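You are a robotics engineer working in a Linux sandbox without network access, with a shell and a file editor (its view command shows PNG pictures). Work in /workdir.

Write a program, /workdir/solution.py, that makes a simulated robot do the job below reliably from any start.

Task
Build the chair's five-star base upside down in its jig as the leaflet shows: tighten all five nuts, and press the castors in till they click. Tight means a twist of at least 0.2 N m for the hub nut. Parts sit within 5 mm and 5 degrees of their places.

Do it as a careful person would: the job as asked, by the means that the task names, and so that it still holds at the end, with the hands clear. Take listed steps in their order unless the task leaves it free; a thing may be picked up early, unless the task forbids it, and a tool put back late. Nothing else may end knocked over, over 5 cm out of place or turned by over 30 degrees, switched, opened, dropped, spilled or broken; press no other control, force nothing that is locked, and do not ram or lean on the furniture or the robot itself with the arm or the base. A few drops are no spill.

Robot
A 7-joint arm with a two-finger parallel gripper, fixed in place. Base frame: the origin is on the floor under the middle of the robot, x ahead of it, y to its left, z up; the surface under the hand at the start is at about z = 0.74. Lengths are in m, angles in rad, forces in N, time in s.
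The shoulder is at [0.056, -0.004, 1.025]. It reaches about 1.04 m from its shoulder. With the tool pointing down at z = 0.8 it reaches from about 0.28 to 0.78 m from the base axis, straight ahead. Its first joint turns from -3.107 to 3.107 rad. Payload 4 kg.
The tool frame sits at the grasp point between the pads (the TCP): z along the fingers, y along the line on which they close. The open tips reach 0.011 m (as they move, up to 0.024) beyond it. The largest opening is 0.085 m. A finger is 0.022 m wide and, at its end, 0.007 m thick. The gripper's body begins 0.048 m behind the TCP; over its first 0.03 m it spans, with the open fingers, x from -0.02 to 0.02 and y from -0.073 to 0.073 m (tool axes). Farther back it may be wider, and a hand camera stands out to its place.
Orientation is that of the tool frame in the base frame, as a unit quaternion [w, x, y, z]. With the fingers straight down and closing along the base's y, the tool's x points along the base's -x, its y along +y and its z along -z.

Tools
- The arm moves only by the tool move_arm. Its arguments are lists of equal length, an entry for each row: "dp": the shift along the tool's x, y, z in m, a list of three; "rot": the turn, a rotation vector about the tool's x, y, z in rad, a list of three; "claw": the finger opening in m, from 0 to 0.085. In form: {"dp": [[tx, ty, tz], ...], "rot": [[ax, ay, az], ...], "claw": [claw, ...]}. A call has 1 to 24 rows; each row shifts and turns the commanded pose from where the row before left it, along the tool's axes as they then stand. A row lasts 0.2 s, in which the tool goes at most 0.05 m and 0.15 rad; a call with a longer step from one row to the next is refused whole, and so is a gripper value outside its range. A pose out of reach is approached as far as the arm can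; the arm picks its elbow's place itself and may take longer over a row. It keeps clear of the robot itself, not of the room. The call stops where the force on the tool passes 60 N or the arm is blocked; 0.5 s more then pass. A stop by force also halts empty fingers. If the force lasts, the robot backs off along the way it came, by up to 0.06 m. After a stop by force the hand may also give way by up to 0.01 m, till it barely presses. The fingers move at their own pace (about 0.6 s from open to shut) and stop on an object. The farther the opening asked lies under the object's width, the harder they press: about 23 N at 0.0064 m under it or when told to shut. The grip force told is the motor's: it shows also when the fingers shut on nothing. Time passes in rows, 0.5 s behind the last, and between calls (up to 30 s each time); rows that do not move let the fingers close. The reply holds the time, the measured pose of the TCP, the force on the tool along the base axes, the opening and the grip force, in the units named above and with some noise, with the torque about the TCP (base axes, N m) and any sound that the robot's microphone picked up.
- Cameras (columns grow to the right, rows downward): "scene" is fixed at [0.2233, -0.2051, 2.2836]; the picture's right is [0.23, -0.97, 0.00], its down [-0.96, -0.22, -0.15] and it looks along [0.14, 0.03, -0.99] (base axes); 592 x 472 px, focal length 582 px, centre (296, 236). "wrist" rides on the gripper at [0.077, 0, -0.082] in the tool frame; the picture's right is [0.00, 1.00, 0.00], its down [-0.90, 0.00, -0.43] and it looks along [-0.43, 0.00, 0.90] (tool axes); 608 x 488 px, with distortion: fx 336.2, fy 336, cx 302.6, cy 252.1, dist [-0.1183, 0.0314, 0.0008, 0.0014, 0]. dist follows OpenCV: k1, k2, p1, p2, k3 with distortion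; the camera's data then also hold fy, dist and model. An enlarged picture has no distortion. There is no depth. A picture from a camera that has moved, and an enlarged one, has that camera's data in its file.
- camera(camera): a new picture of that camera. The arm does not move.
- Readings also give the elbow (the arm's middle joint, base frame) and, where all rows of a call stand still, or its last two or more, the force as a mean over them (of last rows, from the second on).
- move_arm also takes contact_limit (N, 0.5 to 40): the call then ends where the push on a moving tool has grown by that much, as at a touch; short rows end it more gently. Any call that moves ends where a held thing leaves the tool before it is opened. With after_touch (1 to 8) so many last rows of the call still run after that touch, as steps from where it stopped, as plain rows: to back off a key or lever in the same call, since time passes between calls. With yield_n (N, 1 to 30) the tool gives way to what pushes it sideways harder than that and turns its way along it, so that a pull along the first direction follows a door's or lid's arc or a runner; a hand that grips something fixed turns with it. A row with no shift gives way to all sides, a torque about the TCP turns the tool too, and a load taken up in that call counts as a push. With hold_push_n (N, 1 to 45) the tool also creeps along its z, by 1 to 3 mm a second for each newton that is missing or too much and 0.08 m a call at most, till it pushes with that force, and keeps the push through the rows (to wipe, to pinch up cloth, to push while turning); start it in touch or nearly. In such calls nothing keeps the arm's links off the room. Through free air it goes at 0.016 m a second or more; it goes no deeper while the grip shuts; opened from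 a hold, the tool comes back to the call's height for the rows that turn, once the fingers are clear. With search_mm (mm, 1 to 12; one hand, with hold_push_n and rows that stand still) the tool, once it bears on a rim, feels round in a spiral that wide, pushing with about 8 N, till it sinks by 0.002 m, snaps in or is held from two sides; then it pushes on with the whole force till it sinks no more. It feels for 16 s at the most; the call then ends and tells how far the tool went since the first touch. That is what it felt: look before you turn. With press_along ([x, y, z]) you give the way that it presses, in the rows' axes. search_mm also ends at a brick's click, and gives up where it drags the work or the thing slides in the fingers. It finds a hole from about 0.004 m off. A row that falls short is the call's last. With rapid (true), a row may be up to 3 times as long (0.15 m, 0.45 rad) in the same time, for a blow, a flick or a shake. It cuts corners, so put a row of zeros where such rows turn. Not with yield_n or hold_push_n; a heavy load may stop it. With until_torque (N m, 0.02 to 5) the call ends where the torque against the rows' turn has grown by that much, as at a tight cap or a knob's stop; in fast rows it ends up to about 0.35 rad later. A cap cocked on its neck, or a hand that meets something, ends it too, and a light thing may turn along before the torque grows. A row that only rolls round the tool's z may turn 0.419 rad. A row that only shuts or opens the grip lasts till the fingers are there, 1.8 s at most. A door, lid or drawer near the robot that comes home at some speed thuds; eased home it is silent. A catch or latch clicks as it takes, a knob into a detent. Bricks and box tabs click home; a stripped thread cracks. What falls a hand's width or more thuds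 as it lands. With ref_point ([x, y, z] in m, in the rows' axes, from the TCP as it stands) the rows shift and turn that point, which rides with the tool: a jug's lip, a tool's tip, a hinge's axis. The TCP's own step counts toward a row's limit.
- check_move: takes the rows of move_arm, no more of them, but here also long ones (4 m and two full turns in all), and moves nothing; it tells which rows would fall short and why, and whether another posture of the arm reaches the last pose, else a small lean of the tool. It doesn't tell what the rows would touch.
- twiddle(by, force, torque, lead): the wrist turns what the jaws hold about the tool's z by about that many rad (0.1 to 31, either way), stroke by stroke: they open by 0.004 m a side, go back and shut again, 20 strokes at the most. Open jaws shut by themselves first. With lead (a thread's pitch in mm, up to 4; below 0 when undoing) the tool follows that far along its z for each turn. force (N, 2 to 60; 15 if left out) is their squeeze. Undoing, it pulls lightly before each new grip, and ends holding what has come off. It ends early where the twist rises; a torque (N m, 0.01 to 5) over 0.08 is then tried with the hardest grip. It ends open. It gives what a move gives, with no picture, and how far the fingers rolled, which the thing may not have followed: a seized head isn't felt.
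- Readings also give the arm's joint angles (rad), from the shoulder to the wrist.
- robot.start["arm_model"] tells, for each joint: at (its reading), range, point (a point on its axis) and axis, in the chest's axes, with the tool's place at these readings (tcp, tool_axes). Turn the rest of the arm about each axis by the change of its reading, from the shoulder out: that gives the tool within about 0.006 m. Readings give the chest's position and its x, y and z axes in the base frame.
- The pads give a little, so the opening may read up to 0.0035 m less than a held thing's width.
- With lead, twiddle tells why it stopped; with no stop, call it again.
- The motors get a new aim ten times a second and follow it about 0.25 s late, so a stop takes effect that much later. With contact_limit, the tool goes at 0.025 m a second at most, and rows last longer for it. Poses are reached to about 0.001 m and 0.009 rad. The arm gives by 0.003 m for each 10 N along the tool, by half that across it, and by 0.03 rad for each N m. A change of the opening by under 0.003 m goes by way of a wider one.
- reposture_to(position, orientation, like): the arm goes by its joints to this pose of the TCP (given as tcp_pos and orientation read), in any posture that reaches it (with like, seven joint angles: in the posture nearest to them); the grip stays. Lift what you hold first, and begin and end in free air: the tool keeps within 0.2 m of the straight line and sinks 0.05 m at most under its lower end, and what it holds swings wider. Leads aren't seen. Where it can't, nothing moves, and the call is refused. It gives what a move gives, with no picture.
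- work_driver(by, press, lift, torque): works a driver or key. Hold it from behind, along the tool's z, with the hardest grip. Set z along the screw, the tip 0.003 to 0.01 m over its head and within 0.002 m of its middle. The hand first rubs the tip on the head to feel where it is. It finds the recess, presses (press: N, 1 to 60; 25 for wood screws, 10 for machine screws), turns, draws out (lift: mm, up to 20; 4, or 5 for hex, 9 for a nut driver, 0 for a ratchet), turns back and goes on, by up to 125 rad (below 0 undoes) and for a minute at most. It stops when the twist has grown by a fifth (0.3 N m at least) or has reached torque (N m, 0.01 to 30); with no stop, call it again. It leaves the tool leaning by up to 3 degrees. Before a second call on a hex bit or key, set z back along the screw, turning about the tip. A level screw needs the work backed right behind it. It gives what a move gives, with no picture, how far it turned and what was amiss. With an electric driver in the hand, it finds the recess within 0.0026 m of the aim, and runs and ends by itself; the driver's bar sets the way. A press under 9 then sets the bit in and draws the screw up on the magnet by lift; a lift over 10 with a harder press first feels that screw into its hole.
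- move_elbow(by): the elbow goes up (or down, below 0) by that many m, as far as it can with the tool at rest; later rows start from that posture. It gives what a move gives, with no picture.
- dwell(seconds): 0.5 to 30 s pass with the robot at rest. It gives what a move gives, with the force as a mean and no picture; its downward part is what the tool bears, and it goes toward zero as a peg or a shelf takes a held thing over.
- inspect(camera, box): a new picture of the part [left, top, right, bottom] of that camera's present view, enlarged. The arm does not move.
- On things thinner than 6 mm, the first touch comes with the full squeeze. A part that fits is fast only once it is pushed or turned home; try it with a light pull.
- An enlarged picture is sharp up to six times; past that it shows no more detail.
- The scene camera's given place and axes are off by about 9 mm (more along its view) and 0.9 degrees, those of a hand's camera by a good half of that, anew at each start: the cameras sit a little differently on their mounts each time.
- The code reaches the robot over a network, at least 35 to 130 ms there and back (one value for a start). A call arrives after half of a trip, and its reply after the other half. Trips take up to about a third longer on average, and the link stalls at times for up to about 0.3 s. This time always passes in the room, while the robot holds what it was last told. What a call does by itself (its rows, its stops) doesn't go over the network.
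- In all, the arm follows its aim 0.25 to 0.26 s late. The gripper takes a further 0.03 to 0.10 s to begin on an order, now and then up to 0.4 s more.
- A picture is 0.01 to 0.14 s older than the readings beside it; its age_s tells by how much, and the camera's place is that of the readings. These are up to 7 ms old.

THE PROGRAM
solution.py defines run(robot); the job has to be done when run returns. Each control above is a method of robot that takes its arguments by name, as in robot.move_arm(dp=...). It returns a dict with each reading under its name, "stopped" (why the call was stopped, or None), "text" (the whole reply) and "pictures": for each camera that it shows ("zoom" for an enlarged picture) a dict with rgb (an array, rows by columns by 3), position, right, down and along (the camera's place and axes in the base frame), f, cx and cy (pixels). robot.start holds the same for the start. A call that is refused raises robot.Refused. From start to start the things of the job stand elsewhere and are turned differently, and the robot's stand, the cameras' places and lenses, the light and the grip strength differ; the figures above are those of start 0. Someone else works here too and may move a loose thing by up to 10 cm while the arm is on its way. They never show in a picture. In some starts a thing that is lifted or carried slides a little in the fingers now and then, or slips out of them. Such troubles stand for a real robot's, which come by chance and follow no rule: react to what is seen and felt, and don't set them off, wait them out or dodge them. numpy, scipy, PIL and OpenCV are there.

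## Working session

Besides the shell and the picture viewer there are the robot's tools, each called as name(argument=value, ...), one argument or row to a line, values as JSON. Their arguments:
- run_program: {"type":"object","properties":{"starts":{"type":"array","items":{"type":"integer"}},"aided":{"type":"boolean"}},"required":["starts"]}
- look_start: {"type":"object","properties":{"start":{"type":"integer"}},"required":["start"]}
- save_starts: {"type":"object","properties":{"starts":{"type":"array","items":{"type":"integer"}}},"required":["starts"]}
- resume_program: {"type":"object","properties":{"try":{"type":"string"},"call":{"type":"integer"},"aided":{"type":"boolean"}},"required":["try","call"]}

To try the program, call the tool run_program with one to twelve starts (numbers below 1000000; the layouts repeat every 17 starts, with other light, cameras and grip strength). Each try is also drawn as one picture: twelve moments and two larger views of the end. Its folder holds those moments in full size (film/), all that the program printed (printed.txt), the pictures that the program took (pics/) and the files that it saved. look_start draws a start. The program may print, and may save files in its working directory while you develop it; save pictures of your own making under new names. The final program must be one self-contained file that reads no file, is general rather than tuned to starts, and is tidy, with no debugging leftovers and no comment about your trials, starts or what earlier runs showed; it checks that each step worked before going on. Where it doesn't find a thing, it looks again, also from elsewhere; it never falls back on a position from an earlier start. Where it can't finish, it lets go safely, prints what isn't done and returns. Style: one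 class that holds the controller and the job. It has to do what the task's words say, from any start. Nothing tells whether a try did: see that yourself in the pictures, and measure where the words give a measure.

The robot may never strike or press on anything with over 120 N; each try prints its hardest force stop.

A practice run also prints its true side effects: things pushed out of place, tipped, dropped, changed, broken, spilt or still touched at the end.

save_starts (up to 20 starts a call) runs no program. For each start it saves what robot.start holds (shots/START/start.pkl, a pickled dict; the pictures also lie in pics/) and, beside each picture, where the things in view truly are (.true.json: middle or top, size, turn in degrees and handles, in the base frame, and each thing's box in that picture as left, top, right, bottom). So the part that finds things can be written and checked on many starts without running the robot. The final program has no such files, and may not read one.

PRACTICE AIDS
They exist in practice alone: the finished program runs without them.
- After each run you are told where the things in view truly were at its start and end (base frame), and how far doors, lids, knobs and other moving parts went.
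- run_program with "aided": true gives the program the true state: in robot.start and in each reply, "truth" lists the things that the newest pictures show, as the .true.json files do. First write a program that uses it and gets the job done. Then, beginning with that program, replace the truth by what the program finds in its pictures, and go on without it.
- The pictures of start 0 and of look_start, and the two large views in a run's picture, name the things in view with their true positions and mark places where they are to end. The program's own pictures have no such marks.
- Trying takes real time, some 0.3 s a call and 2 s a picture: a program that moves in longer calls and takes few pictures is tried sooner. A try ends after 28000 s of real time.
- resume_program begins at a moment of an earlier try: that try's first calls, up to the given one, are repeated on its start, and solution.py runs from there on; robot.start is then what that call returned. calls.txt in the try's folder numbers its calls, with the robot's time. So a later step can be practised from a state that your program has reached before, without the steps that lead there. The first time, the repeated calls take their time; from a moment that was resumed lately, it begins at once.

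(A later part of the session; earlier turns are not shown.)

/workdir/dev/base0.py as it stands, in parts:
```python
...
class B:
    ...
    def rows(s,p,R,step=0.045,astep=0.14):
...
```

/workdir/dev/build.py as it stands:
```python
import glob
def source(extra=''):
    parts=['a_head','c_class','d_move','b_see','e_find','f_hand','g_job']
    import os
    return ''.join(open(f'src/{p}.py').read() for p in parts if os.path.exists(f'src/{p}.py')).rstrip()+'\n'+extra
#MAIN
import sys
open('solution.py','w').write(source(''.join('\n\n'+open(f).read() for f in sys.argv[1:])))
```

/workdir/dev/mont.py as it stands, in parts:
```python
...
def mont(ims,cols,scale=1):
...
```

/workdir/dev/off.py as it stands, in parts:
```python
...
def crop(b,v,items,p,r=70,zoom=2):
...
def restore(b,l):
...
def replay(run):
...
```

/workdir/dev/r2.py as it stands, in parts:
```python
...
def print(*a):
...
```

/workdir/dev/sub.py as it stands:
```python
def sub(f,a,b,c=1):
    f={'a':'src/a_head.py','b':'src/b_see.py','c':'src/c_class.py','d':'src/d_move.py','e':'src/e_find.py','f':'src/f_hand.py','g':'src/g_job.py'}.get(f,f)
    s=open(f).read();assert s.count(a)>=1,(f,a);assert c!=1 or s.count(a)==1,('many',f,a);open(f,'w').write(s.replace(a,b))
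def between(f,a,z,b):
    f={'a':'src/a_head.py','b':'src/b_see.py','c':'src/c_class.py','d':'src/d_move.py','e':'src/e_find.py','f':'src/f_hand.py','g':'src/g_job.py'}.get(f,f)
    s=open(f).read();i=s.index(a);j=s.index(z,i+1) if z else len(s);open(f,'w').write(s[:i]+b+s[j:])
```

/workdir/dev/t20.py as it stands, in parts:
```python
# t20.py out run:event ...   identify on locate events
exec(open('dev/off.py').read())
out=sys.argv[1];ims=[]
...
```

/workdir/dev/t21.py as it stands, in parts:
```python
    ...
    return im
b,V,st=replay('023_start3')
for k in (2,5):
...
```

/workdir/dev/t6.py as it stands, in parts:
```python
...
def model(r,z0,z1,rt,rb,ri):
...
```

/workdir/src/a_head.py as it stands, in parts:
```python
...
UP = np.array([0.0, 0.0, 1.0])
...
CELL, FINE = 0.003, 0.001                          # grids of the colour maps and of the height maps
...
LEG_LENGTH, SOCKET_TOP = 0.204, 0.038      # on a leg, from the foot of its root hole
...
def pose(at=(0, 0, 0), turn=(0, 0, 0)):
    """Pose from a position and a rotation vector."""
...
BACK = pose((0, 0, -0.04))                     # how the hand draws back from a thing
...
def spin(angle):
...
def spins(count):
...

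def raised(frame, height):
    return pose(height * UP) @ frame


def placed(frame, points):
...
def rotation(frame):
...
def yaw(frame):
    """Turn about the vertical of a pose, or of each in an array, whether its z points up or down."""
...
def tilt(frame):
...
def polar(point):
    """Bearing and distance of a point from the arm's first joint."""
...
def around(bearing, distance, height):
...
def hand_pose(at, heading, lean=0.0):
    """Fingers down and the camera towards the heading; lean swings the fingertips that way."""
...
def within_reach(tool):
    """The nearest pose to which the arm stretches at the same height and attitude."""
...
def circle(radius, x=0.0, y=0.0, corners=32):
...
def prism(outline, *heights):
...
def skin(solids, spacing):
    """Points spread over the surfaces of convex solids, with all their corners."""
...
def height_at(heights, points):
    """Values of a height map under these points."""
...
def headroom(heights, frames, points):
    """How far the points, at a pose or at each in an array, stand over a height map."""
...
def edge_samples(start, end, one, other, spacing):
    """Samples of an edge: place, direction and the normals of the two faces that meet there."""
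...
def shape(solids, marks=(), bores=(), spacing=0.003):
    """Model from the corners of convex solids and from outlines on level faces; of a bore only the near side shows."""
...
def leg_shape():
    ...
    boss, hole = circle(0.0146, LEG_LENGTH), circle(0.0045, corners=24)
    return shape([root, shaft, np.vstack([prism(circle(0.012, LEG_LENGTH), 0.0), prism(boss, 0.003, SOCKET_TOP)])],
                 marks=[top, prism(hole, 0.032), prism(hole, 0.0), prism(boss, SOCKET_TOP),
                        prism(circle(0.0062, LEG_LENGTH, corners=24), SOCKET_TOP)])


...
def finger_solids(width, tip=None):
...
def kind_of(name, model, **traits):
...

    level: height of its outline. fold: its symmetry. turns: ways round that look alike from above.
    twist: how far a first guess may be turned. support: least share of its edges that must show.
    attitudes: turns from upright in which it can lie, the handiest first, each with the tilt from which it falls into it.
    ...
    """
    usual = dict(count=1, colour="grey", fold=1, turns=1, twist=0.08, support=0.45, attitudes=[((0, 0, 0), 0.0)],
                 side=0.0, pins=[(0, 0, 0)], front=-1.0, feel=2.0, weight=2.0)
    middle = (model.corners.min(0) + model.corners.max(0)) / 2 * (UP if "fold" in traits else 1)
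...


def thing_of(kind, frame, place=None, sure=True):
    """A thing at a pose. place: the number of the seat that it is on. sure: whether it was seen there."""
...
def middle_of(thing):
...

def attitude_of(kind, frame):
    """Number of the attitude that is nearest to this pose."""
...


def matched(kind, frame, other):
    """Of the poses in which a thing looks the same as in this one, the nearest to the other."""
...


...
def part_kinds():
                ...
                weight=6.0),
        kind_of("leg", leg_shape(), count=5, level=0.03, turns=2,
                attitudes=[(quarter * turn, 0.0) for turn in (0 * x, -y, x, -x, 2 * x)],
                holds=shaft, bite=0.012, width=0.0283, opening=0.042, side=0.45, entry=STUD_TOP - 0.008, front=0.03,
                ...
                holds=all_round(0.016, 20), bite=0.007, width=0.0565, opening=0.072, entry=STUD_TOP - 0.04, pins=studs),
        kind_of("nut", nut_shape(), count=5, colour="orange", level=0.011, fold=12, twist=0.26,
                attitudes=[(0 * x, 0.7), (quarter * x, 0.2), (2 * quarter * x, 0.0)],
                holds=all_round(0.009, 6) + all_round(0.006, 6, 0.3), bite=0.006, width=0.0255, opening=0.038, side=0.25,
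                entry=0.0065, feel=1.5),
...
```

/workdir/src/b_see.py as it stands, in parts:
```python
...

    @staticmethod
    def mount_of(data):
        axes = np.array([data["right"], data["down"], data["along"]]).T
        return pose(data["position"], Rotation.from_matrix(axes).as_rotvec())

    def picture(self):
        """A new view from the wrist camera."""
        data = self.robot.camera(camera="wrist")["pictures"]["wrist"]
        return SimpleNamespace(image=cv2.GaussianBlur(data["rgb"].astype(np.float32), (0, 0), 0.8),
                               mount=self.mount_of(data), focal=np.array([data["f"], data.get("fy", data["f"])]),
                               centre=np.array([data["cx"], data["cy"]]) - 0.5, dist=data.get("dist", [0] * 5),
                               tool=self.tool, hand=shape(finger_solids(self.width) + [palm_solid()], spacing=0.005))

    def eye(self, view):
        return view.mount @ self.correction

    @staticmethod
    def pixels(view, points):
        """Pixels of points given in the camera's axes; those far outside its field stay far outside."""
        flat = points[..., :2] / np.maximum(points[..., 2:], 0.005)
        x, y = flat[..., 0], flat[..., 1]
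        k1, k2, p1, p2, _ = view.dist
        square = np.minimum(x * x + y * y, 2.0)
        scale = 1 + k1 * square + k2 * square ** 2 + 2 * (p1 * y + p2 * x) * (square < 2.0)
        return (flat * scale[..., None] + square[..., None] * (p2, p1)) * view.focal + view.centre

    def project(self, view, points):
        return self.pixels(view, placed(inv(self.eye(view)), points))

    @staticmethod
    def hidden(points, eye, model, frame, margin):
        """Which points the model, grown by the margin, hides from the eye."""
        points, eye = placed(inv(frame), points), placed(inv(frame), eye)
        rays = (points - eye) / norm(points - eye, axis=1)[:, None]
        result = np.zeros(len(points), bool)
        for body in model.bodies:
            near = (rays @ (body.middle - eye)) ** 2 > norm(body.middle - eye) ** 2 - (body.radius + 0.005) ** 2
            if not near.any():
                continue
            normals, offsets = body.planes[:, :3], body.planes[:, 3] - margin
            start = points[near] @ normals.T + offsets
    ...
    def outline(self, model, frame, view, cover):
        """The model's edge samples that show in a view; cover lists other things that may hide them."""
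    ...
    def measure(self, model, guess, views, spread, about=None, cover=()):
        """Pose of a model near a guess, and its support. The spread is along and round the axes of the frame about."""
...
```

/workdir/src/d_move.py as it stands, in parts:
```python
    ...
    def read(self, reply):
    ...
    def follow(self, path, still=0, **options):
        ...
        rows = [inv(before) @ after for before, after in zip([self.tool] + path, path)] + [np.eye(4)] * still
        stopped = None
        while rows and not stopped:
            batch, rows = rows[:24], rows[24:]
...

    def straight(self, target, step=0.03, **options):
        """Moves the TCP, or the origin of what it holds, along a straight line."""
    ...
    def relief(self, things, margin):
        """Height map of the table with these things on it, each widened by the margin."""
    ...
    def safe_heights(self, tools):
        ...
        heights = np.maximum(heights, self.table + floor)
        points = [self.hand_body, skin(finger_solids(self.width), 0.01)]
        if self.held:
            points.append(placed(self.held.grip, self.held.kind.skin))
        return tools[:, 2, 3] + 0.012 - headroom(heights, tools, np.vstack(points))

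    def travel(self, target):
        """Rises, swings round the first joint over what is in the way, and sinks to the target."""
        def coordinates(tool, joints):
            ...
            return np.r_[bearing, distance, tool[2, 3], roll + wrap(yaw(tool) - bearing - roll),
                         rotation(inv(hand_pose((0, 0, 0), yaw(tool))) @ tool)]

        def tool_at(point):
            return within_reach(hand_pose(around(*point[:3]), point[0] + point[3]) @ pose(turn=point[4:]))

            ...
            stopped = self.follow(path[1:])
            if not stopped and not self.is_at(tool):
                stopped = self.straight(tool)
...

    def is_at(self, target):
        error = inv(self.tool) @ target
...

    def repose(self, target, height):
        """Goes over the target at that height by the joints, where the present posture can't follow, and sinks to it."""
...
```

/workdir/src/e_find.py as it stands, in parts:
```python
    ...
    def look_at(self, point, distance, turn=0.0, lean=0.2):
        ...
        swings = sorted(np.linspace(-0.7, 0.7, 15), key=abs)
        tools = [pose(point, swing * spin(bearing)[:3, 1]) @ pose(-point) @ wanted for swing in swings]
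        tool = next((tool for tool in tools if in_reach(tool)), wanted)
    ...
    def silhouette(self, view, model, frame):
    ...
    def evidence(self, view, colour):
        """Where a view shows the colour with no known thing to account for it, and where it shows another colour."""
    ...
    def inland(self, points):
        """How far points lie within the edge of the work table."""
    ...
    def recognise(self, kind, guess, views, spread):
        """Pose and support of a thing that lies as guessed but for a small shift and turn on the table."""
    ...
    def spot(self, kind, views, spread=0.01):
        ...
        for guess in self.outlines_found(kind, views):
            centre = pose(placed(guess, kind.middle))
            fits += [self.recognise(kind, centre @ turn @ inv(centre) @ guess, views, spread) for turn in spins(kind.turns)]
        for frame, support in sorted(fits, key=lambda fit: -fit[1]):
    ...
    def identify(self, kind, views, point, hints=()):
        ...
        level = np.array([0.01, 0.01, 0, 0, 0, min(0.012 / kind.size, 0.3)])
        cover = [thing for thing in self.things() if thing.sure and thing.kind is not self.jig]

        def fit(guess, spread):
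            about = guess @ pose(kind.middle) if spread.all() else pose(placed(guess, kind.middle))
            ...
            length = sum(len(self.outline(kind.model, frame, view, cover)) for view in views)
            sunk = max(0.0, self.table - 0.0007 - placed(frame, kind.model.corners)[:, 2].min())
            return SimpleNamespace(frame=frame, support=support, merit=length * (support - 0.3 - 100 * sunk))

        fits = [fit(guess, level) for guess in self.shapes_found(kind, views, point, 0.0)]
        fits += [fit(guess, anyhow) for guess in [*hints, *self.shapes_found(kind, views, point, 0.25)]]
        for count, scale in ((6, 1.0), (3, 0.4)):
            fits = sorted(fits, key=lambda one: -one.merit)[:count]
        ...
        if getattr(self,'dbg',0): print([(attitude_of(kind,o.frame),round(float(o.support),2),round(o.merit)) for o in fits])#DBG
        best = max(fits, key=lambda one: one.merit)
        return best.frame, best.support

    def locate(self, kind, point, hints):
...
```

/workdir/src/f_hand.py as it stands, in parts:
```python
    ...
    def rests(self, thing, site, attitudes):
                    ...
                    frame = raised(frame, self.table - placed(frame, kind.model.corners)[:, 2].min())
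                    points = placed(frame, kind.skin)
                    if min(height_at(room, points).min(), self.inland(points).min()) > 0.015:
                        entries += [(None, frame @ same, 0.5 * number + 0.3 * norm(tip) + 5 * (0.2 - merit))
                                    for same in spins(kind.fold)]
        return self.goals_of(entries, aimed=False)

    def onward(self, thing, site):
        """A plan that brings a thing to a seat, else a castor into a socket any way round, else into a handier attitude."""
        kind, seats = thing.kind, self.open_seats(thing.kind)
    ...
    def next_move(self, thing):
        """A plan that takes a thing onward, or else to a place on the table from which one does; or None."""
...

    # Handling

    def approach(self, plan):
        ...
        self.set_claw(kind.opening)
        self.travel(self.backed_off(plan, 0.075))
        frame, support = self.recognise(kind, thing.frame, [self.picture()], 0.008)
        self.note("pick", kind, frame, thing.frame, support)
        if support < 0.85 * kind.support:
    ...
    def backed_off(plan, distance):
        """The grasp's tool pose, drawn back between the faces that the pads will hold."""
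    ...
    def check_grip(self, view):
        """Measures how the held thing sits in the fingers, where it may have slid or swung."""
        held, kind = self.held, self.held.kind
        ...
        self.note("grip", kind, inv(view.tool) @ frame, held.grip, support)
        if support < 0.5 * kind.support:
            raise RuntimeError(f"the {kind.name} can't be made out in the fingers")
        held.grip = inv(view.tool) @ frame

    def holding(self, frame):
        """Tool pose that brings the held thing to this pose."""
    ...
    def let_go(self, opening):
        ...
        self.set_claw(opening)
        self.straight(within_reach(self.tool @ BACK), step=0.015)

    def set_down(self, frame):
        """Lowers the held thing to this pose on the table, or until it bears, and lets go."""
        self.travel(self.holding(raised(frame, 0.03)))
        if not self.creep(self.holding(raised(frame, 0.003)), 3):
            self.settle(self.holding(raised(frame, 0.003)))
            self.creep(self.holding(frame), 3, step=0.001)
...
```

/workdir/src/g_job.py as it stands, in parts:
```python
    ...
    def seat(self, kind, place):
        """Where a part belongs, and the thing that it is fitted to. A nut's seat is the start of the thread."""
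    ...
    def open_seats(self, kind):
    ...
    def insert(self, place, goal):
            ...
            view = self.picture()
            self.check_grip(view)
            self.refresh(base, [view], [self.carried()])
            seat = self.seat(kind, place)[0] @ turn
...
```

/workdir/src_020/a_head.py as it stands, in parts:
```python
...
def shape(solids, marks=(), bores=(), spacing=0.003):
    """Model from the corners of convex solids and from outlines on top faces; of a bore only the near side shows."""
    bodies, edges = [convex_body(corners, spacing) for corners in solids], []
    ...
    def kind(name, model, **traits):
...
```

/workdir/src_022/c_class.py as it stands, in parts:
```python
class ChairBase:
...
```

```bash
cd /workdir && export OMP_NUM_THREADS=1 OPENBLAS_NUM_THREADS=1; python3 - <<'EOF'
exec(open('dev/sub.py').read())
between('d','''        stopped = None
        while rows and not stopped:''','    def straight','''        for first in range(0, len(rows), 24):
            if first and not self.is_at(path[:first][-1], slack=2):
                break
            batch = rows[first:first + 24]
            reply = self.read(self.robot.move_arm(dp=[row[:3, 3].tolist() for row in batch],
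                                                  rot=[rotation(row).tolist() for row in batch],
                                                  claw=[self.claw] * len(batch), **options))
            if reply["stopped"]:
                return reply["stopped"]
        return None

    def is_at(self, target, slack=1):
        error = inv(self.tool) @ target
        return norm(error[:3, 3]) < 0.015 * slack and norm(rotation(error)) < 0.05 * slack

''')
between('d','''    def is_at(self, target):''','    def repose','')
sub('d','if not stopped and not self.is_at(tool):','if not stopped and not self.is_at(tool) and self.is_at(tool, slack=3):')
sub('d','''                         rotation(inv(hand_pose((0, 0, 0), yaw(tool))) @ tool)]''','''                         rotation(spin(-bearing) @ tool @ inv(hand_pose((0, 0, 0), yaw(tool) - bearing)))]''')
sub('d','''within_reach(hand_pose(around(*point[:3]), point[0] + point[3]) @ pose(turn=point[4:]))''','''within_reach(pose(around(*point[:3]), point[0] * UP) @ pose(turn=point[4:]) @ hand_pose((0, 0, 0), point[3]))''')
sub('d','''        points = [self.hand_body, skin(finger_solids(self.width), 0.01)]
        if self.held:
            points.append(placed(self.held.grip, self.held.kind.skin))
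        return tools[:, 2, 3] + 0.012 - headroom(heights, tools, np.vstack(points))
''','''        return tools[:, 2, 3] + 0.012 - headroom(heights, tools, self.hand_points())

    def hand_points(self):
        """Points on the hand and its load, in the tool's axes."""
        load = [placed(self.held.grip, self.held.kind.skin)] if self.held else []
        return np.vstack([self.hand_body, skin(finger_solids(self.width), 0.005), *load])

    def under_open_sky(self, tool):
        """A tool pose, drawn back along the fingers as far as is needed for the way up from it to be free."""
        tools = np.array([tool @ pose(-back * UP) for back in np.arange(0, 0.13, 0.02)])
        return tools[np.argmax(headroom(self.relief(self.things(), 0.008), tools, self.hand_points()) > 0)]
''')
between('f','''        self.travel(self.backed_off(plan, 0.075))''','''        self.note("pick"''','''        front = self.backed_off(plan, 0.075)
        self.travel(self.under_open_sky(front))
        if not self.is_at(front):
            self.straight(front)
        view = self.picture()
        sight = middle_of(thing) - self.eye(view)[:3, 3]
        depth = 0.008 * (front[2, 2] < -0.7 or thing.frame[2, 0] < 0.5)
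        frame, support = self.measure(kind.model, thing.frame, [view], (depth, 0.008, 0, 0, 0, kind.twist),
                                      pose(middle_of(thing), np.arctan2(sight[1], sight[0]) * UP))
''')
sub('f','''within_reach(self.tool @ BACK), step=0.015)''','''within_reach(self.under_open_sky(self.tool @ BACK)), step=0.015)''')
sub('e','''        for count, scale in ((6, 1.0), (3, 0.4)):''','''        centre = max(fits, key=lambda one: one.merit).frame @ pose(kind.middle)
        fits += [fit(centre @ turn @ pose(-kind.middle), anyhow) for turn in kind.lookalikes]
        for count, scale in ((6, 1.0), (3, 0.4)):''')
sub('a','side=0.0, pins=[(0, 0, 0)], front=-1.0, feel=2.0, weight=2.0)','lookalikes=[], side=0.0, pins=[(0, 0, 0)], front=-1.0, feel=2.0, weight=2.0)')
sub('a','''count=5, level=0.03, turns=2,
''','''count=5, level=0.03, turns=2, support=0.4,
                lookalikes=[end @ pose(turn=k * quarter * x) for end in spins(2) for k in range(4)],
''')
sub('a','''fold=12, twist=0.26,
''','''fold=12, twist=0.26,
                lookalikes=[pose(turn=2 * quarter * x)],
''')
sub('a','''    twist: how far a first''','''    lookalikes: turns about its middle that leave it filling much the same room.
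    twist: how far a first''')
EOF
(python3 dev/t20.py /tmp/a.png 023_start2:1 023_start2:3 023_start2:13 023_start2:14 023_start3:2 > /tmp/o1 &  cat > dev/t24.py <<'EOF'
exec(open('dev/off.py').read())
b,V,st=replay('023_start3')
for k in (3,6,7):
    e=st['events'][k];b.built=restore(b,e['built']);b.loose=restore(b,e['loose'])[1:];t=thing_of(b.leg,e['frame']);b.loose.insert(0,t)
    t0=time.time();p=b.next_move(t);print(k,'top faces',e['frame'][:3,2],'->',p.place,attitude_of(b.leg,p.goal),p.cost,np.pi-tilt(p.tool),np.pi-tilt(p.goal@inv(p.grip)),time.time()-t0)
N=[n for n in st['notes'] if n['tag']=='pick' and n['b'][2,0]>.5]
for n in N:
    v=V[n['pic']];F=st['events'][6]['frame']
    G,s=b.recognise(b.leg,F,[v],.008);print(n['pic'],(placed(G-F,b.leg.middle)*1000).round(1),rotation(inv(F)@G),s)
EOF
python3 dev/t24.py >/tmp/o2; wait); cat /tmp/o1 /tmp/o2
```

```text
[(2, 0.44, 186), (2, 0.43, 174), (3, 0.39, 119)]
023_start2:1 [0.5506 0.3552 0.7621] 107 -61 att 2 sup 0.44 23.1 ([0.555, 0.352, 0.755], 90, 122.0)
[(2, 0.44, 178), (2, 0.44, 175), (3, 0.43, 171)]
023_start2:3 [0.553  0.3509 0.7613] 107 -61 att 2 sup 0.44 23.1 ([0.555, 0.352, 0.755], 90, 122.0)
[(3, 0.41, 129), (4, 0.42, 111), (0, 0.37, 95)]
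023_start2:13 [0.4494 0.5898 0.7555] 90 -53 att 3 sup 0.41 23.4 ([0.445, 0.578, 0.755], 90, -56.0)
[(2, 0.41, 140), (3, 0.38, 103), (4, 0.4, 101)]
023_start2:14 [0.4449 0.5787 0.7555] 90 -56 att 2 sup 0.41 24.0 ([0.445, 0.578, 0.755], 90, -56.0)
[(2, 0.48, 235), (2, 0.47, 224), (3, 0.47, 213)]
023_start3:2 [0.6811 0.0579 0.7653] 107 6 att 2 sup 0.48 24.0 ([0.687, 0.064, 0.755], 90, -168.0)
3 top faces [-0.8648 -0.5022  0.0018] -> 3 0 0.4333728810543488 0.6089428551105684 0.9689790890037369 1.760267972946167
6 top faces [0.8036 0.5951 0.003 ] -> None 1 0.13964903887786093 0.6600058136454363 0.6587971491524556 25.093409061431885
7 top faces [0.9997 0.0214 0.0117] -> None 1 0.13456628782999894 0.660088763157638 0.6591027510285512 24.21045970916748
44 [ 1.5 -5.9  0. ] [0.0066 0.     0.    ] 0.15915313
65 [-4.2  5.1  0. ] [-0.0236 -0.     -0.0001] 0.7129603
66 [ 0.2  0.  -0. ] [0.0348 0.     0.0001] 0.60548586
67 [ 3.8 -4.3  0. ] [-0.0011 -0.     -0.    ] 0.5455217
68 [-5.6  6.7 -0. ] [0.0039 0.     0.    ] 0.6090204
69 [ 4.  -5.3 -0. ] [-0.0249 -0.     -0.0001] 0.5884877
70 [ 2.9 -5.  -0. ] [-0.0597 -0.0001 -0.0002] 0.5613145
77 [-1.4 -1.8  0. ] [-0.0066 -0.     -0.    ] 0.42714489
84 [-1.5  6.3  0. ] [-0.0353 -0.     -0.0001] 0.32324144
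```

```bash
cd /workdir && export OMP_NUM_THREADS=1 OPENBLAS_NUM_THREADS=1; python3 - <<'EOF'
exec(open('dev/sub.py').read())
sub('a','''    return shape([root, shaft, np.vstack([prism(circle(0.012, LEG_LENGTH), 0.0), prism(boss, 0.003, SOCKET_TOP)])],
                 marks=[top, prism(hole, 0.032), prism(hole, 0.0), prism(boss, SOCKET_TOP),
                        prism(circle(0.0062, LEG_LENGTH, corners=24), SOCKET_TOP)])
''','''    model = shape([root, shaft, np.vstack([prism(circle(0.012, LEG_LENGTH), 0.0), prism(boss, 0.003, SOCKET_TOP)])],
                  marks=[top, prism(hole, 0.032), prism(hole, 0.0), prism(boss, SOCKET_TOP),
                         prism(circle(0.0062, LEG_LENGTH, corners=24), SOCKET_TOP)])
    flanks = [sample for k, side in ((1, 1), (2, 1), (5, -1), (6, -1))
              for sample in edge_samples(shaft[k], shaft[k + 8], (0, side, 1.1), (0, -side, 1.1), 0.003)]
    model.edges = np.vstack([model.edges, flanks])
    return model
''')
between('a','def attitude_of','def matched','''def slants(kind, frame):
    """How far a thing at this pose is tilted from each of its attitudes."""
    ups = np.array([pose(turn=turn)[2, :3] for turn, _ in kind.attitudes])
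    return np.arccos(np.clip(np.max([ups @ (frame @ turn)[2, :3] for turn in spins(kind.fold)], axis=0), -1, 1))


def attitude_of(kind, frame):
    return int(slants(kind, frame).argmin())


''')
between('e','''            sunk = max(0.0''','''        fits = [fit(guess, level)''','''            points = placed(frame, kind.skin)
            lowest = points[:, 2].min() - self.table
            propped = (height_at(ground, points) > np.maximum(points[:, 2] - 0.004, self.table + 0.002)).any()
            afloat = not propped and (lowest > 0.003 or slants(kind, frame).min() > 0.15)
            doubt = 0.1 * afloat + 100 * max(0.0, -0.0007 - lowest)
            return SimpleNamespace(frame=frame, support=support, merit=length * (support - 0.3 - doubt))

''')
sub('e','''thing.kind is not self.jig]
''','''thing.kind is not self.jig]
        ground = self.relief(cover + self.fixed[:1], 0.004)
''')
sub('f','''        depth = 0.008 * (front[2, 2] < -0.7 or thing.frame[2, 0] < 0.5)
''','''        depth = 0.0 if kind is self.leg and thing.frame[2, 0] > 0.9 else 0.008
''')
EOF
(python3 dev/t20.py /tmp/a.png 023_start2:1 023_start2:3 023_start2:13 023_start2:14 023_start3:2 > /tmp/o1 & python3 dev/t20.py /tmp/b.png 023_start2:2 023_start2:4 023_start2:6 023_start2:8 023_start3:5  >/tmp/o2; wait); cat /tmp/o1 /tmp/o2
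```

```text
[(2, 0.48, 278), (3, 0.39, 163), (0, 0.36, 88)]
023_start2:1 [0.5533 0.3511 0.7567] 96 122 att 2 sup 0.48 23.5 ([0.555, 0.352, 0.755], 90, 122.0)
[(2, 0.49, 331), (3, 0.38, 148), (4, 0.39, 90)]
023_start2:3 [0.553  0.3508 0.7571] 97 122 att 2 sup 0.49 25.1 ([0.555, 0.352, 0.755], 90, 122.0)
[(3, 0.46, 260), (3, 0.37, 120), (4, 0.41, 110)]
023_start2:13 [0.4491 0.5898 0.7555] 90 -53 att 3 sup 0.46 21.3 ([0.445, 0.578, 0.755], 90, -56.0)
[(2, 0.45, 246), (3, 0.41, 173), (2, 0.34, 74)]
023_start2:14 [0.4442 0.5786 0.7558] 89 -55 att 2 sup 0.45 24.3 ([0.445, 0.578, 0.755], 90, -56.0)
[(2, 0.48, 329), (3, 0.38, 152), (0, 0.38, 122)]
023_start3:2 [0.6869 0.0635 0.7549] 90 -169 att 2 sup 0.48 25.6 ([0.687, 0.064, 0.755], 90, -168.0)
[(2, 0.47, 265), (2, 0.36, 105), (3, 0.35, 95)]
023_start2:2 [0.5533 0.3512 0.7565] 96 122 att 2 sup 0.47 24.9 ([0.555, 0.352, 0.755], 90, 122.0)
[(0, 0.22, -119), (4, 0.18, -123), (3, 0.21, -143)]
023_start2:4 [0.3591 0.7122 0.7594] 0 -178 att 0 sup 0.22 24.4 ([0.369, 0.531, 0.759], 0, 87.0)
[(2, 0.48, 314), (3, 0.38, 136), (3, 0.35, 96)]
023_start2:6 [0.5531 0.351  0.7573] 97 122 att 2 sup 0.48 24.2 ([0.555, 0.352, 0.755], 90, 122.0)
[(2, 0.45, 264), (3, 0.37, 126), (2, 0.36, 106)]
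023_start2:8 [0.5551 0.3523 0.7555] 90 122 att 2 sup 0.45 25.2 ([0.555, 0.352, 0.755], 90, 122.0)
[(3, 0.58, 493), (3, 0.57, 486), (3, 0.49, 344)]
023_start3:5 [0.7115 0.1016 0.7596] 88 91 att 3 sup 0.58 25.3 ([0.712, 0.103, 0.761], 90, 89.0)
```

```bash
cd /workdir && export OMP_NUM_THREADS=1 OPENBLAS_NUM_THREADS=1; python3 - <<'EOF'
exec(open('dev/sub.py').read())
sub('a','lookalikes=[end @ pose(turn=k * quarter * x) for end in spins(2) for k in range(4)],','lookalikes=[turned_about((0.102, 0, 0.014), end @ pose(turn=k * quarter * x))\n                            for end in spins(2) for k in range(4)],')
sub('a','lookalikes=[pose(turn=2 * quarter * x)],','lookalikes=[turned_about(0.008 * z, pose(turn=2 * quarter * x))],')
sub('a','lookalikes: turns about its middle that','lookalikes: turns that')
sub('a','''def raised(frame, height):''','''def turned_about(point, turn):
    return pose(point) @ turn @ inv(pose(point))


def raised(frame, height):''')
between('e','''        centre = max(fits, key''','''        for count, scale in''','''        best = max(fits, key=lambda one: one.merit)
        fits += [fit(best.frame @ turn, anyhow) for turn in kind.lookalikes]
''')
sub('e','''pose(point, swing * spin(bearing)[:3, 1]) @ pose(-point) @ wanted''','''turned_about(point, pose(turn=swing * spin(bearing)[:3, 1])) @ wanted''')
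sub('e','''            centre = pose(placed(guess, kind.middle))
            fits += [self.recognise(kind, centre @ turn @ inv(centre) @ guess, views, spread) for turn in spins(kind.turns)]''','''            fits += [self.recognise(kind, turned_about(placed(guess, kind.middle), turn) @ guess, views, spread)
                     for turn in spins(kind.turns)]''')
# planner: verify the step after a rest
between('f','''    @staticmethod
    def goals_of''','''    # Handling''','''    @staticmethod
    def goals_of(entries, aimed):
        """Goals from their seat numbers, poses and costs. For an aimed move the camera has to see the thing's pins."""
        places, frames, costs = zip(*entries) if entries else ((), (), ())
        return SimpleNamespace(places=places, frames=np.array(frames), costs=np.array(costs), aimed=aimed)

    def resting(self, kind, frame):
        """The pose into which a thing falls that is let go on the table like this."""
        turn = pose(turn=kind.attitudes[attitude_of(kind, frame)][0])
        swing = min((frame @ same @ inv(turn) for same in spins(kind.fold)), key=tilt)
        frame = pose(placed(frame, kind.middle), yaw(swing) * UP) @ turn @ pose(-kind.middle)
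        return raised(frame, self.table - placed(frame, kind.model.corners)[:, 2].min())

    def rests(self, thing, site, attitudes):
        """Goals on the roomiest parts of the table for a thing in these attitudes, or tilted so as to fall into them."""
        kind, entries = thing.kind, []
        room = ndimage.distance_transform_edt(site.tight < self.table + 0.001) * FINE
        spots = np.array([around(bearing, distance, self.table)
                          for bearing, distance in product(np.arange(-1.3, 1.3, 0.04), np.arange(0.34, 0.68, 0.02))])
        merits = np.minimum(np.minimum(height_at(room, spots), self.inland(spots)), kind.size + 0.06)
        merits -= 0.06 * norm(spots - middle_of(thing), axis=1)
        for _ in range(4):
            spot, merit = spots[merits.argmax()], merits.max()
            merits[norm(spots - spot, axis=1) < 0.08] = -1.0
            for number in attitudes:
                turn, slack = kind.attitudes[number]
                tips = np.unique(slack * np.vstack([np.eye(3)[:2], -np.eye(3)[:2], np.zeros(3)]), axis=0)
                for tip, heading in product(tips, spins(12)):
                    frame = pose(spot) @ heading @ pose(turn=tip) @ pose(turn=turn) @ pose(-kind.middle)
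                    frame = raised(frame, self.table - placed(frame, kind.model.corners)[:, 2].min())
                    points = placed(frame, kind.skin)
                    if min(height_at(room, points).min(), self.inland(points).min()) > 0.015:
                        entries += [(None, frame @ same, 0.5 * number + 0.3 * norm(tip) + 5 * (0.2 - merit))
                                    for same in spins(kind.fold)]
        return self.goals_of(entries, aimed=False)

    def seating(self, thing, site):
        """A plan that brings a thing to a seat, or else a castor into a socket any way round; or None."""
        kind, seats = thing.kind, self.open_seats(thing.kind)
        if thing.place is not None:
            return self.plan(thing, site, self.goals_of([(thing.place, dict(seats)[thing.place], 0.0)], aimed=False))
        if kind is self.nut and tilt(thing.frame) > 0.5:
            return None
        plan = self.plan(thing, site, self.goals_of(
            [(place, seat @ turn, 0.5 * k) for k, (place, seat) in enumerate(seats) for turn in spins(kind.fold)], True))
        if not plan and kind is self.castor:
            plan = self.plan(thing, site, self.goals_of(
                [(place, seat @ turn, 0.0) for (place, seat), turn in product(seats, spins(16))
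                 if polar(seat[:3, 3])[1] < 0.68], aimed=True))
        return plan

    def shifting(self, thing, site, attitudes):
        """A plan that sets a thing down in one of these attitudes, if possible so that it can be taken further; or None."""
        kind, goals, plans = thing.kind, self.rests(thing, site, attitudes), []
        while len(plans) < 6 and (plan := self.plan(thing, site, goals)):
            after = thing_of(kind, self.resting(kind, plan.goal))
            if self.seating(after, site):
                return plan
            if self.plan(after, site, self.rests(after, site, range(attitude_of(kind, after.frame)))):
                return plan
            plans.append(plan)
            goals.costs += 2 * np.maximum(0.0, 1.2 - norm((goals.frames - plan.goal)[:, :3, :3], axis=(1, 2)))
        return plans[0] if plans else None

    def next_move(self, thing):
        """A plan that takes a thing to a seat, else into a handier attitude, else to a handier place; or None."""
        site, attitude = self.site(thing), attitude_of(thing.kind, thing.frame)
        plan = self.seating(thing, site)
        if plan or thing.place is not None:
            return plan
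        return self.shifting(thing, site, range(attitude)) or self.shifting(thing, site, [attitude])

''')
sub('f','''        """Measures how the held thing sits in the fingers, where it may have slid or swung."""''','''        """Measures how the held thing sits in the fingers, where it may have slid or swung. Tells whether that worked."""''')
between('f','''        if support < 0.5 * kind.support:
            raise RuntimeError(f"the {kind.name} can't''','    def holding','''        if support > 0.5 * kind.support:
            held.grip = inv(view.tool) @ frame
        return support > 0.5 * kind.support

''')
sub('f','''        self.travel(self.holding(raised(frame, 0.03)))
        if not''','''        self.travel(self.holding(raised(frame, 0.03)))
        self.check_grip(self.picture())
        if not''')
sub('g','''            self.check_grip(view)
''','''            if not self.check_grip(view):
                raise RuntimeError(f"the {kind.name} can't be made out in the fingers")
''')
EOF
(python3 dev/t20.py /tmp/a.png 023_start2:13 023_start2:13 023_start2:14 > /tmp/o1; python3 dev/t17.py nut 6 1,2 >>/tmp/o1 ) & V=1 python3 dev/t17.py leg 9 2,3,4 >/tmp/o2; wait; cat /tmp/o1 /tmp/o2
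```

```text
[(3, 0.46, 260), (3, 0.37, 120), (4, 0.41, 110)]
023_start2:13 [0.4491 0.5898 0.7555] 90 -53 att 3 sup 0.46 25.5 ([0.445, 0.578, 0.755], 90, -56.0)
[(3, 0.46, 260), (3, 0.37, 120), (4, 0.41, 110)]
023_start2:13 [0.4491 0.5898 0.7555] 90 -53 att 3 sup 0.46 25.4 ([0.445, 0.578, 0.755], 90, -56.0)
[(2, 0.45, 246), (3, 0.41, 173), (2, 0.34, 74)]
023_start2:14 [0.4442 0.5786 0.7558] 89 -55 att 2 sup 0.45 25.2 ([0.445, 0.578, 0.755], 90, -56.0)
1 att 1 [0.321 0.154] yaw 2.65 -> 2  2s
2 att 1 [0.392 0.239] yaw -2.42 -> 2  2s
6 att 1 [0.378 0.031] yaw -2.2 -> 2  2s
1 att 2 [0.359 0.106] yaw 2.25 -> 3  6s
2 att 2 [0.579 0.21 ] yaw 2.46 -> 3  4s
6 att 2 [0.37  0.195] yaw 0.33 -> 3  6s
nut [2, 2, 2, 3, 3, 3]
      leg [0.602 0.216 0.755] att 2 cost 0.48 place None pinch [0.078 0.    0.014] tool tilt 0.49 -> goal att 1 at [0.644 0.261 0.857] tool tilt 1.09 grip at [0.069 0.015 0.056] 2.8s
      leg [0.644 0.261 0.857] att 1 cost 0.58 place 3 pinch [0.078 0.    0.016] tool tilt 0.61 -> goal att 0 at [ 0.523 -0.31   0.779] tool tilt 0.97 grip at [ 0.031 -0.     0.085] 0.9s
1 att 2 [0.602 0.216] yaw -2.42 -> 2  4s
      leg [0.65  0.37  0.756] att 2 cost 0.35 place None pinch [0.078 0.    0.014] tool tilt 0.78 -> goal att 1 at [0.651 0.293 0.857] tool tilt 0.79 grip at [0.055 0.014 0.075] 9.2s
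      leg [0.651 0.293 0.857] att 1 cost 0.53 place 1 pinch [0.078 0.    0.016] tool tilt 0.61 -> goal att 0 at [0.524 0.21  0.78 ] tool tilt 0.97 grip at [ 0.031 -0.     0.085] 0.8s
2 att 2 [0.65 0.37] yaw 2.46 -> 2  10s
      leg [0.442 0.133 0.755] att 2 cost 0.15 place None pinch [0.078 0.    0.014] tool tilt 0.48 -> goal att 1 at [0.673 0.245 0.857] tool tilt 1.09 grip at [-0.069 -0.015  0.051] 9.5s
      leg [0.673 0.245 0.857] att 1 cost 0.47 place 3 pinch [0.078 0.    0.016] tool tilt 0.61 -> goal att 0 at [ 0.523 -0.21   0.779] tool tilt 0.97 grip at [0.031 0.    0.085] 0.8s
6 att 2 [0.442 0.133] yaw 1.67 -> 2  10s
      leg [0.591 0.119 0.755] att 3 cost 0.15 place None pinch [0.078 0.    0.014] tool tilt 0.48 -> goal att 1 at [0.682 0.22  0.857] tool tilt 1.09 grip at [-0.069  0.015  0.051] 2.7s
      leg [0.682 0.22  0.857] att 1 cost 0.27 place 3 pinch [0.078 0.    0.016] tool tilt 0.61 -> goal att 0 at [ 0.523 -0.31   0.779] tool tilt 0.97 grip at [0.031 0.    0.085] 0.6s
1 att 3 [0.591 0.119] yaw 1.63 -> 2  3s
      leg [0.631 0.306 0.756] att 3 cost 0.24 place None pinch [0.078 0.    0.014] tool tilt 0.48 -> goal att 1 at [0.651 0.293 0.857] tool tilt 1.09 grip at [-0.069  0.014  0.051] 2.4s
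      leg [0.651 0.293 0.857] att 1 cost 0.14 place 1 pinch [0.078 0.    0.016] tool tilt 0.61 -> goal att 0 at [0.524 0.21  0.78 ] tool tilt 0.97 grip at [ 0.031 -0.     0.085] 0.5s
2 att 3 [0.631 0.306] yaw -0.57 -> 2  3s
      leg [0.637 0.226 0.755] att 3 cost 0.15 place None pinch [0.078 0.    0.014] tool tilt 0.48 -> goal att 1 at [0.673 0.245 0.857] tool tilt 1.09 grip at [ 0.069 -0.014  0.051] 10.4s
      leg [0.673 0.245 0.857] att 1 cost 0.23 place 3 pinch [0.078 0.    0.016] tool tilt 0.61 -> goal att 0 at [ 0.523 -0.21   0.779] tool tilt 0.97 grip at [0.031 0.    0.085] 0.5s
6 att 3 [0.637 0.226] yaw 2.16 -> 2  11s
      leg [0.704 0.227 0.759] att 4 cost 0.91 place None pinch [0.078 0.    0.016] tool tilt 0.65 -> goal att 1 at [0.682 0.22  0.857] tool tilt 1.09 grip at [-0.072 -0.     0.042] 3.6s
      leg [0.682 0.22  0.857] att 1 cost 0.23 place 3 pinch [0.078 0.    0.016] tool tilt 0.61 -> goal att 0 at [ 0.523 -0.31   0.779] tool tilt 0.97 grip at [0.031 0.    0.085] 0.5s
1 att 4 [0.704 0.227] yaw 1.03 -> 2  4s
      leg [0.521 0.352 0.76 ] att 4 cost 0.10 place None pinch [0.078 0.    0.016] tool tilt 0.49 -> goal att 1 at [0.651 0.293 0.857] tool tilt 1.09 grip at [-0.077 -0.     0.034] 4.7s
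      leg [0.651 0.293 0.857] att 1 cost 1.42 place 1 pinch [0.1   0.    0.016] tool tilt 0.73 -> goal att 0 at [0.524 0.21  0.78 ] tool tilt 0.91 grip at [0.044 0.    0.108] 2.1s
2 att 4 [0.521 0.352] yaw -3.1 -> 2  7s
      leg [0.635 0.364 0.759] att 4 cost 1.32 place None pinch [0.055 0.    0.016] tool tilt 0.58 -> goal att 1 at [0.673 0.245 0.857] tool tilt 1.09 grip at [-0.051  0.     0.027] 4.1s
      leg [0.673 0.245 0.857] att 1 cost 0.34 place 3 pinch [0.078 0.    0.016] tool tilt 0.75 -> goal att 0 at [ 0.523 -0.21   0.779] tool tilt 0.85 grip at [0.039 0.    0.081] 0.7s
6 att 4 [0.635 0.364] yaw -0.04 -> 2  5s
leg [2, 2, 2, 2, 2, 2, 2, 2, 2]
```

```bash
cd /workdir && export OMP_NUM_THREADS=1 OPENBLAS_NUM_THREADS=1; cat > dev/t25.py <<'EOF'
exec(open('dev/off.py').read())
b,V,st=replay('023_start2');e=st['events'][13];kind=b.leg
b.built=restore(b,e['built']);b.loose=restore(b,e['loose']);views=V[e['pics'][0]:e['pics'][1]]
print([(t.kind.name,middle_of(t).round(3),t.sure) for t in b.loose if t.kind is kind])
cover=[t for t in b.things() if t.sure and t.kind is not b.jig]
F=pose((.445,.578,.755),np.radians(-56)*UP)@pose(turn=kind.attitudes[2][0])@pose(-kind.middle)
W=pose((.4491,.5898,.7555),np.radians(-53)*UP)@pose(turn=kind.attitudes[3][0])@pose(-kind.middle)
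ims=[]
for G in (F,W,W@kind.lookalikes[2]):
    for sp in ((.008,.008,.008,.3,.07,.07),(.003,.003,.003,.1,.03,.03)):
        H,s=b.measure(kind.model,G,views,sp,G@pose(kind.middle),cover);print(placed(G,kind.middle),placed(H,kind.middle),np.degrees([tilt(H),yaw(H)]),s,sum(len(b.outline(kind.model,H,v,cover)) for v in views))
    ims+=[cv2.resize(crop(b,v,[(kind.model,H)],placed(H,kind.middle),170),(480,480)) for v in views]
cv2.imwrite('/tmp/a.png',mont(ims[:8],4,1))
EOF
python3 dev/t25.py
```

```text
[('leg', array([0.529, 0.464, 0.857]), False), ('leg', array([0.37 , 0.531, 0.759]), True)]
[0.445 0.578 0.755] [0.4476 0.5791 0.7502] [102.9122 -56.4212] 0.5141931 1552
[0.445 0.578 0.755] [0.4447 0.5784 0.7555] [ 89.6191 -55.6115] 0.4896899 1608
[0.4491 0.5898 0.7555] [0.4529 0.5893 0.752 ] [ 77.1216 -54.0613] 0.48217076 1725
[0.4491 0.5898 0.7555] [0.4485 0.5906 0.7551] [ 90.8227 -52.7295] 0.4579331 1603
[0.4411 0.5838 0.7555] [0.4444 0.5841 0.75  ] [103.3418 -56.0547] 0.52941096 1559
[0.4411 0.5838 0.7555] [0.4429 0.5828 0.7515] [ 85.7017 -55.4189] 0.46521547 1604
```

View /tmp/a.png

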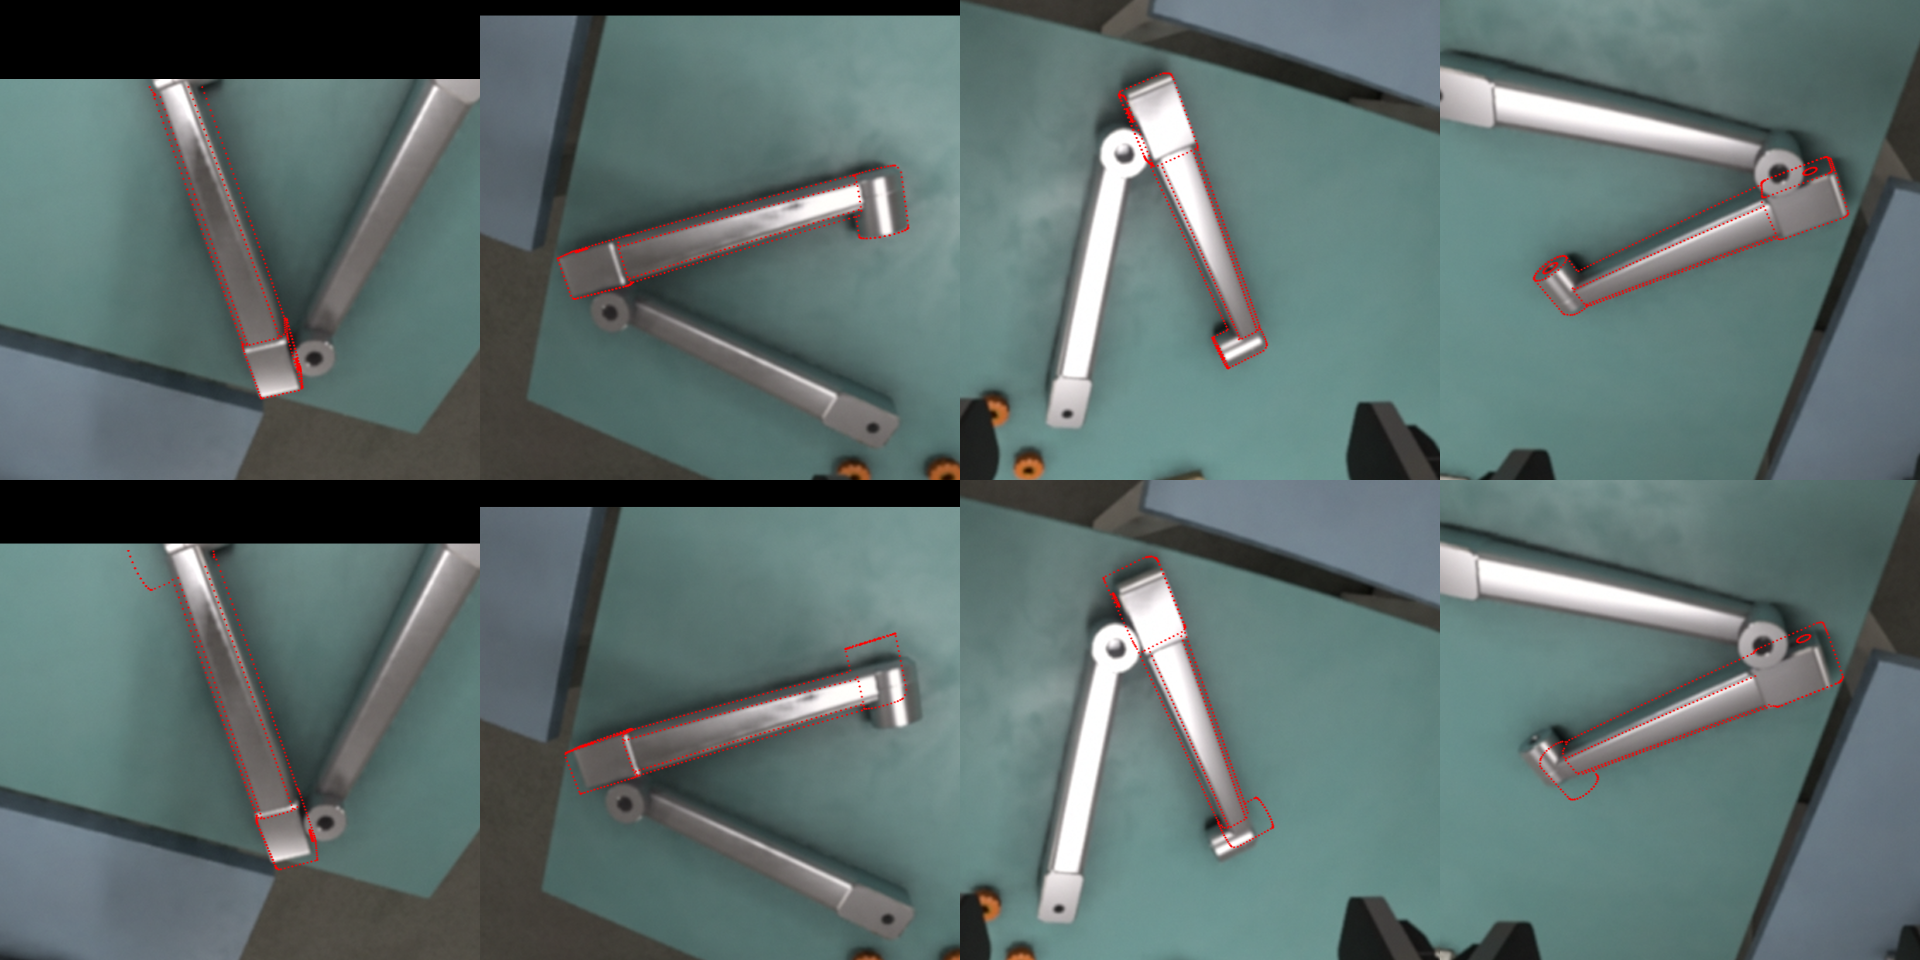

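```bash
cd /workdir && export OMP_NUM_THREADS=1 OPENBLAS_NUM_THREADS=1; python3 - <<'EOF'
exec(open('dev/sub.py').read())
sub('e','''        fits += [fit(best.frame @ turn, anyhow) for turn in kind.lookalikes]
''','''        fits += [fit(best.frame @ turn, anyhow) for turn in kind.lookalikes]
        fits += [fit(self.resting(kind, best.frame @ turn), level) for turn in kind.lookalikes]
''')
sub('e','''merit=length * (support - 0.3 - doubt))''','''merit=length * (support - 0.3 - doubt) - missed / 30)''')
sub('e','''            points = placed(frame, kind.skin)
            lowest''','''            missed = sum(mask[~self.silhouette(view, kind.model, frame)].sum() for view, mask in zip(views, colours))
            points = placed(frame, kind.skin)
            lowest''')
sub('e','''        ground = self.relief(cover + self.fixed[:1], 0.004)
''','''        ground = self.relief(cover + self.fixed[:1], 0.004)
        colours = [self.evidence(view, kind.colour)[0] for view in views]
''')
sub('a','''for end in spins(2) for k in range(4)],''','''for end in spins(2) for k in range(4)],''')
EOF
(python3 dev/t20.py /tmp/a.png 023_start2:13 023_start2:1 023_start2:14 023_start3:5 023_start3:6 023_start3:0 > /tmp/o1) & python3 dev/t20.py /tmp/b.png 023_start5:0 023_start5:1 023_start5:4 023_start1:1 022_start1:1 022_start1:2 021_start1:1 021_start1:2 >/tmp/o2; wait; cat /tmp/o1 /tmp/o2
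```

```text
[(3, 0.46, -438), (3, 0.46, -447), (2, 0.44, -452)]
023_start2:13 [0.4491 0.5898 0.7555] 90 -53 att 3 sup 0.46 27.7 ([0.445, 0.578, 0.755], 90, -56.0)
[(2, 0.48, 37), (2, 0.44, -1), (3, 0.39, -129)]
023_start2:1 [0.5533 0.3511 0.7567] 96 122 att 2 sup 0.48 28.5 ([0.555, 0.352, 0.755], 90, 122.0)
[(2, 0.45, -436), (2, 0.45, -428), (3, 0.41, -529)]
023_start2:14 [0.4443 0.5786 0.7558] 89 -55 att 2 sup 0.45 27.8 ([0.445, 0.578, 0.755], 90, -56.0)
[(3, 0.58, 185), (3, 0.57, 180), (3, 0.57, 178)]
023_start3:5 [0.7115 0.1016 0.7596] 88 91 att 3 sup 0.58 28.2 ([0.712, 0.103, 0.761], 90, 89.0)
[(1, 0.65, 66), (1, 0.65, 63), (1, 0.65, 60)]
023_start3:6 [0.65   0.0877 0.8571] 90 -149 att 1 sup 0.65 26.1 ([0.65, 0.088, 0.857], 90, -106.0)
[(0, 0.78, 597), (0, 0.78, 593), (0, 0.78, 594)]
023_start3:0 [ 0.6469 -0.3023  0.7803] 7 -173 att 0 sup 0.78 15.5 ([0.64, -0.302, 0.78], 7, -83.0)
[(0, 0.68, -270), (0, 0.68, -270), (0, 0.68, -271)]
023_start5:0 [ 0.4145 -0.512   0.7564] 54 75 att 0 sup 0.68 19.5 ([0.415, -0.513, 0.755], 55, 75.0)
[(0, 0.68, -450), (0, 0.67, -451), (0, 0.67, -453)]
023_start5:1 [ 0.3752 -0.4571  0.7563] 54 85 att 0 sup 0.68 23.2 ([0.376, -0.458, 0.755], 55, 85.0)
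[(1, 0.69, -351), (1, 0.69, -354), (1, 0.69, -354)]
023_start5:4 [ 0.3858 -0.4721  0.7671] 98 -42 att 1 sup 0.69 20.8 ([0.386, -0.473, 0.766], 98, -42.0)
[(0, 0.8, 215), (0, 0.8, 214), (0, 0.8, 214)]
023_start1:1 [0.4    0.1278 0.7475] 3 -179 att 0 sup 0.8 18.4 ([0.4, 0.128, 0.747], 0, 107.0)Traceback (most recent call last):
  File "/workdir/dev/t20.py", line 5, in <module>
    run,k=a.split(':');b,V,st=replay(run);e=st['events'][int(k)]
                                            ~~~~~~~~~~~~^^^^^^^^
IndexError: list index out of range
```

```bash
cd /workdir && export OMP_NUM_THREADS=1 OPENBLAS_NUM_THREADS=1; sed -i 's|missed / 30|missed / 12|' src/e_find.py; ls runs/021_start1 runs/022_start1 | head -30; grep -c locate runs/02[12]*/log.txt
(python3 dev/t20.py /tmp/a.png 023_start2:13 023_start2:1 023_start2:14 023_start3:2 > /tmp/o1) & python3 dev/t20.py /tmp/b.png 021_start1:0 021_start1:1 021_start1:2 022_start1:0 023_start5:5 >/tmp/o2; wait; cat /tmp/o1 /tmp/o2
```

```text
runs/021_start1:
calls.txt
film
film.png
log.txt
pics
printed.txt
solution.py
state.pkl

runs/022_start1:
calls.txt
film
film.png
log.txt
pics
printed.txt
solution.py
state.pkl
runs/021_start1/log.txt:3
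runs/021_start3/log.txt:21
runs/022_start1/log.txt:1
runs/022_start3/log.txt:1
[(2, 0.44, -1465), (3, 0.46, -1485), (3, 0.47, -1477)]
023_start2:13 [0.4403 0.5849 0.7555] 90 -56 att 2 sup 0.44 26.4 ([0.445, 0.578, 0.755], 90, -56.0)
[(2, 0.48, -330), (2, 0.44, -368), (3, 0.39, -567)]
023_start2:1 [0.5533 0.3511 0.7567] 96 122 att 2 sup 0.48 28.3 ([0.555, 0.352, 0.755], 90, 122.0)
[(2, 0.45, -1446), (2, 0.45, -1438), (2, 0.36, -1577)]
023_start2:14 [0.4443 0.5786 0.7558] 89 -55 att 2 sup 0.45 28.5 ([0.445, 0.578, 0.755], 90, -56.0)
[(2, 0.48, -414), (2, 0.48, -416), (3, 0.4, -640)]
023_start3:2 [0.6869 0.0635 0.7549] 90 -169 att 2 sup 0.48 25.8 ([0.687, 0.064, 0.755], 90, -168.0)
[(0, 0.8, 137), (0, 0.8, 134), (2, 0.49, 129)]
021_start1:0 [0.3939 0.162  0.7477] 3 67 att 0 sup 0.8 10.3 ([0.394, 0.162, 0.747], 0, -69.0)
[(1, 0.63, 92), (1, 0.63, 91), (1, 0.52, 38)]
021_start1:1 [0.3859 0.1478 0.7531] 89 -117 att 1 sup 0.63 15.9 ([0.386, 0.148, 0.753], 90, -120.0)
[(1, 0.72, 206), (1, 0.72, 207), (0, 0.3, -211)]
021_start1:2 [0.3858 0.1473 0.7531] 90 -117 att 1 sup 0.72 20.8 ([0.389, 0.147, 0.747], 180, -108.0)
[(0, 0.78, 135), (0, 0.79, 109), (2, 0.44, 96)]
022_start1:0 [0.3938 0.1618 0.748 ] 1 66 att 0 sup 0.78 10.0 ([0.394, 0.162, 0.747], 0, -69.0)
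[(1, 0.68, -1385), (1, 0.68, -1385), (1, 0.68, -1387)]
023_start5:5 [ 0.4074 -0.2695  0.7668] 99 -30 att 1 sup 0.68 20.8 ([0.408, -0.27, 0.766], 98, -30.0)
```

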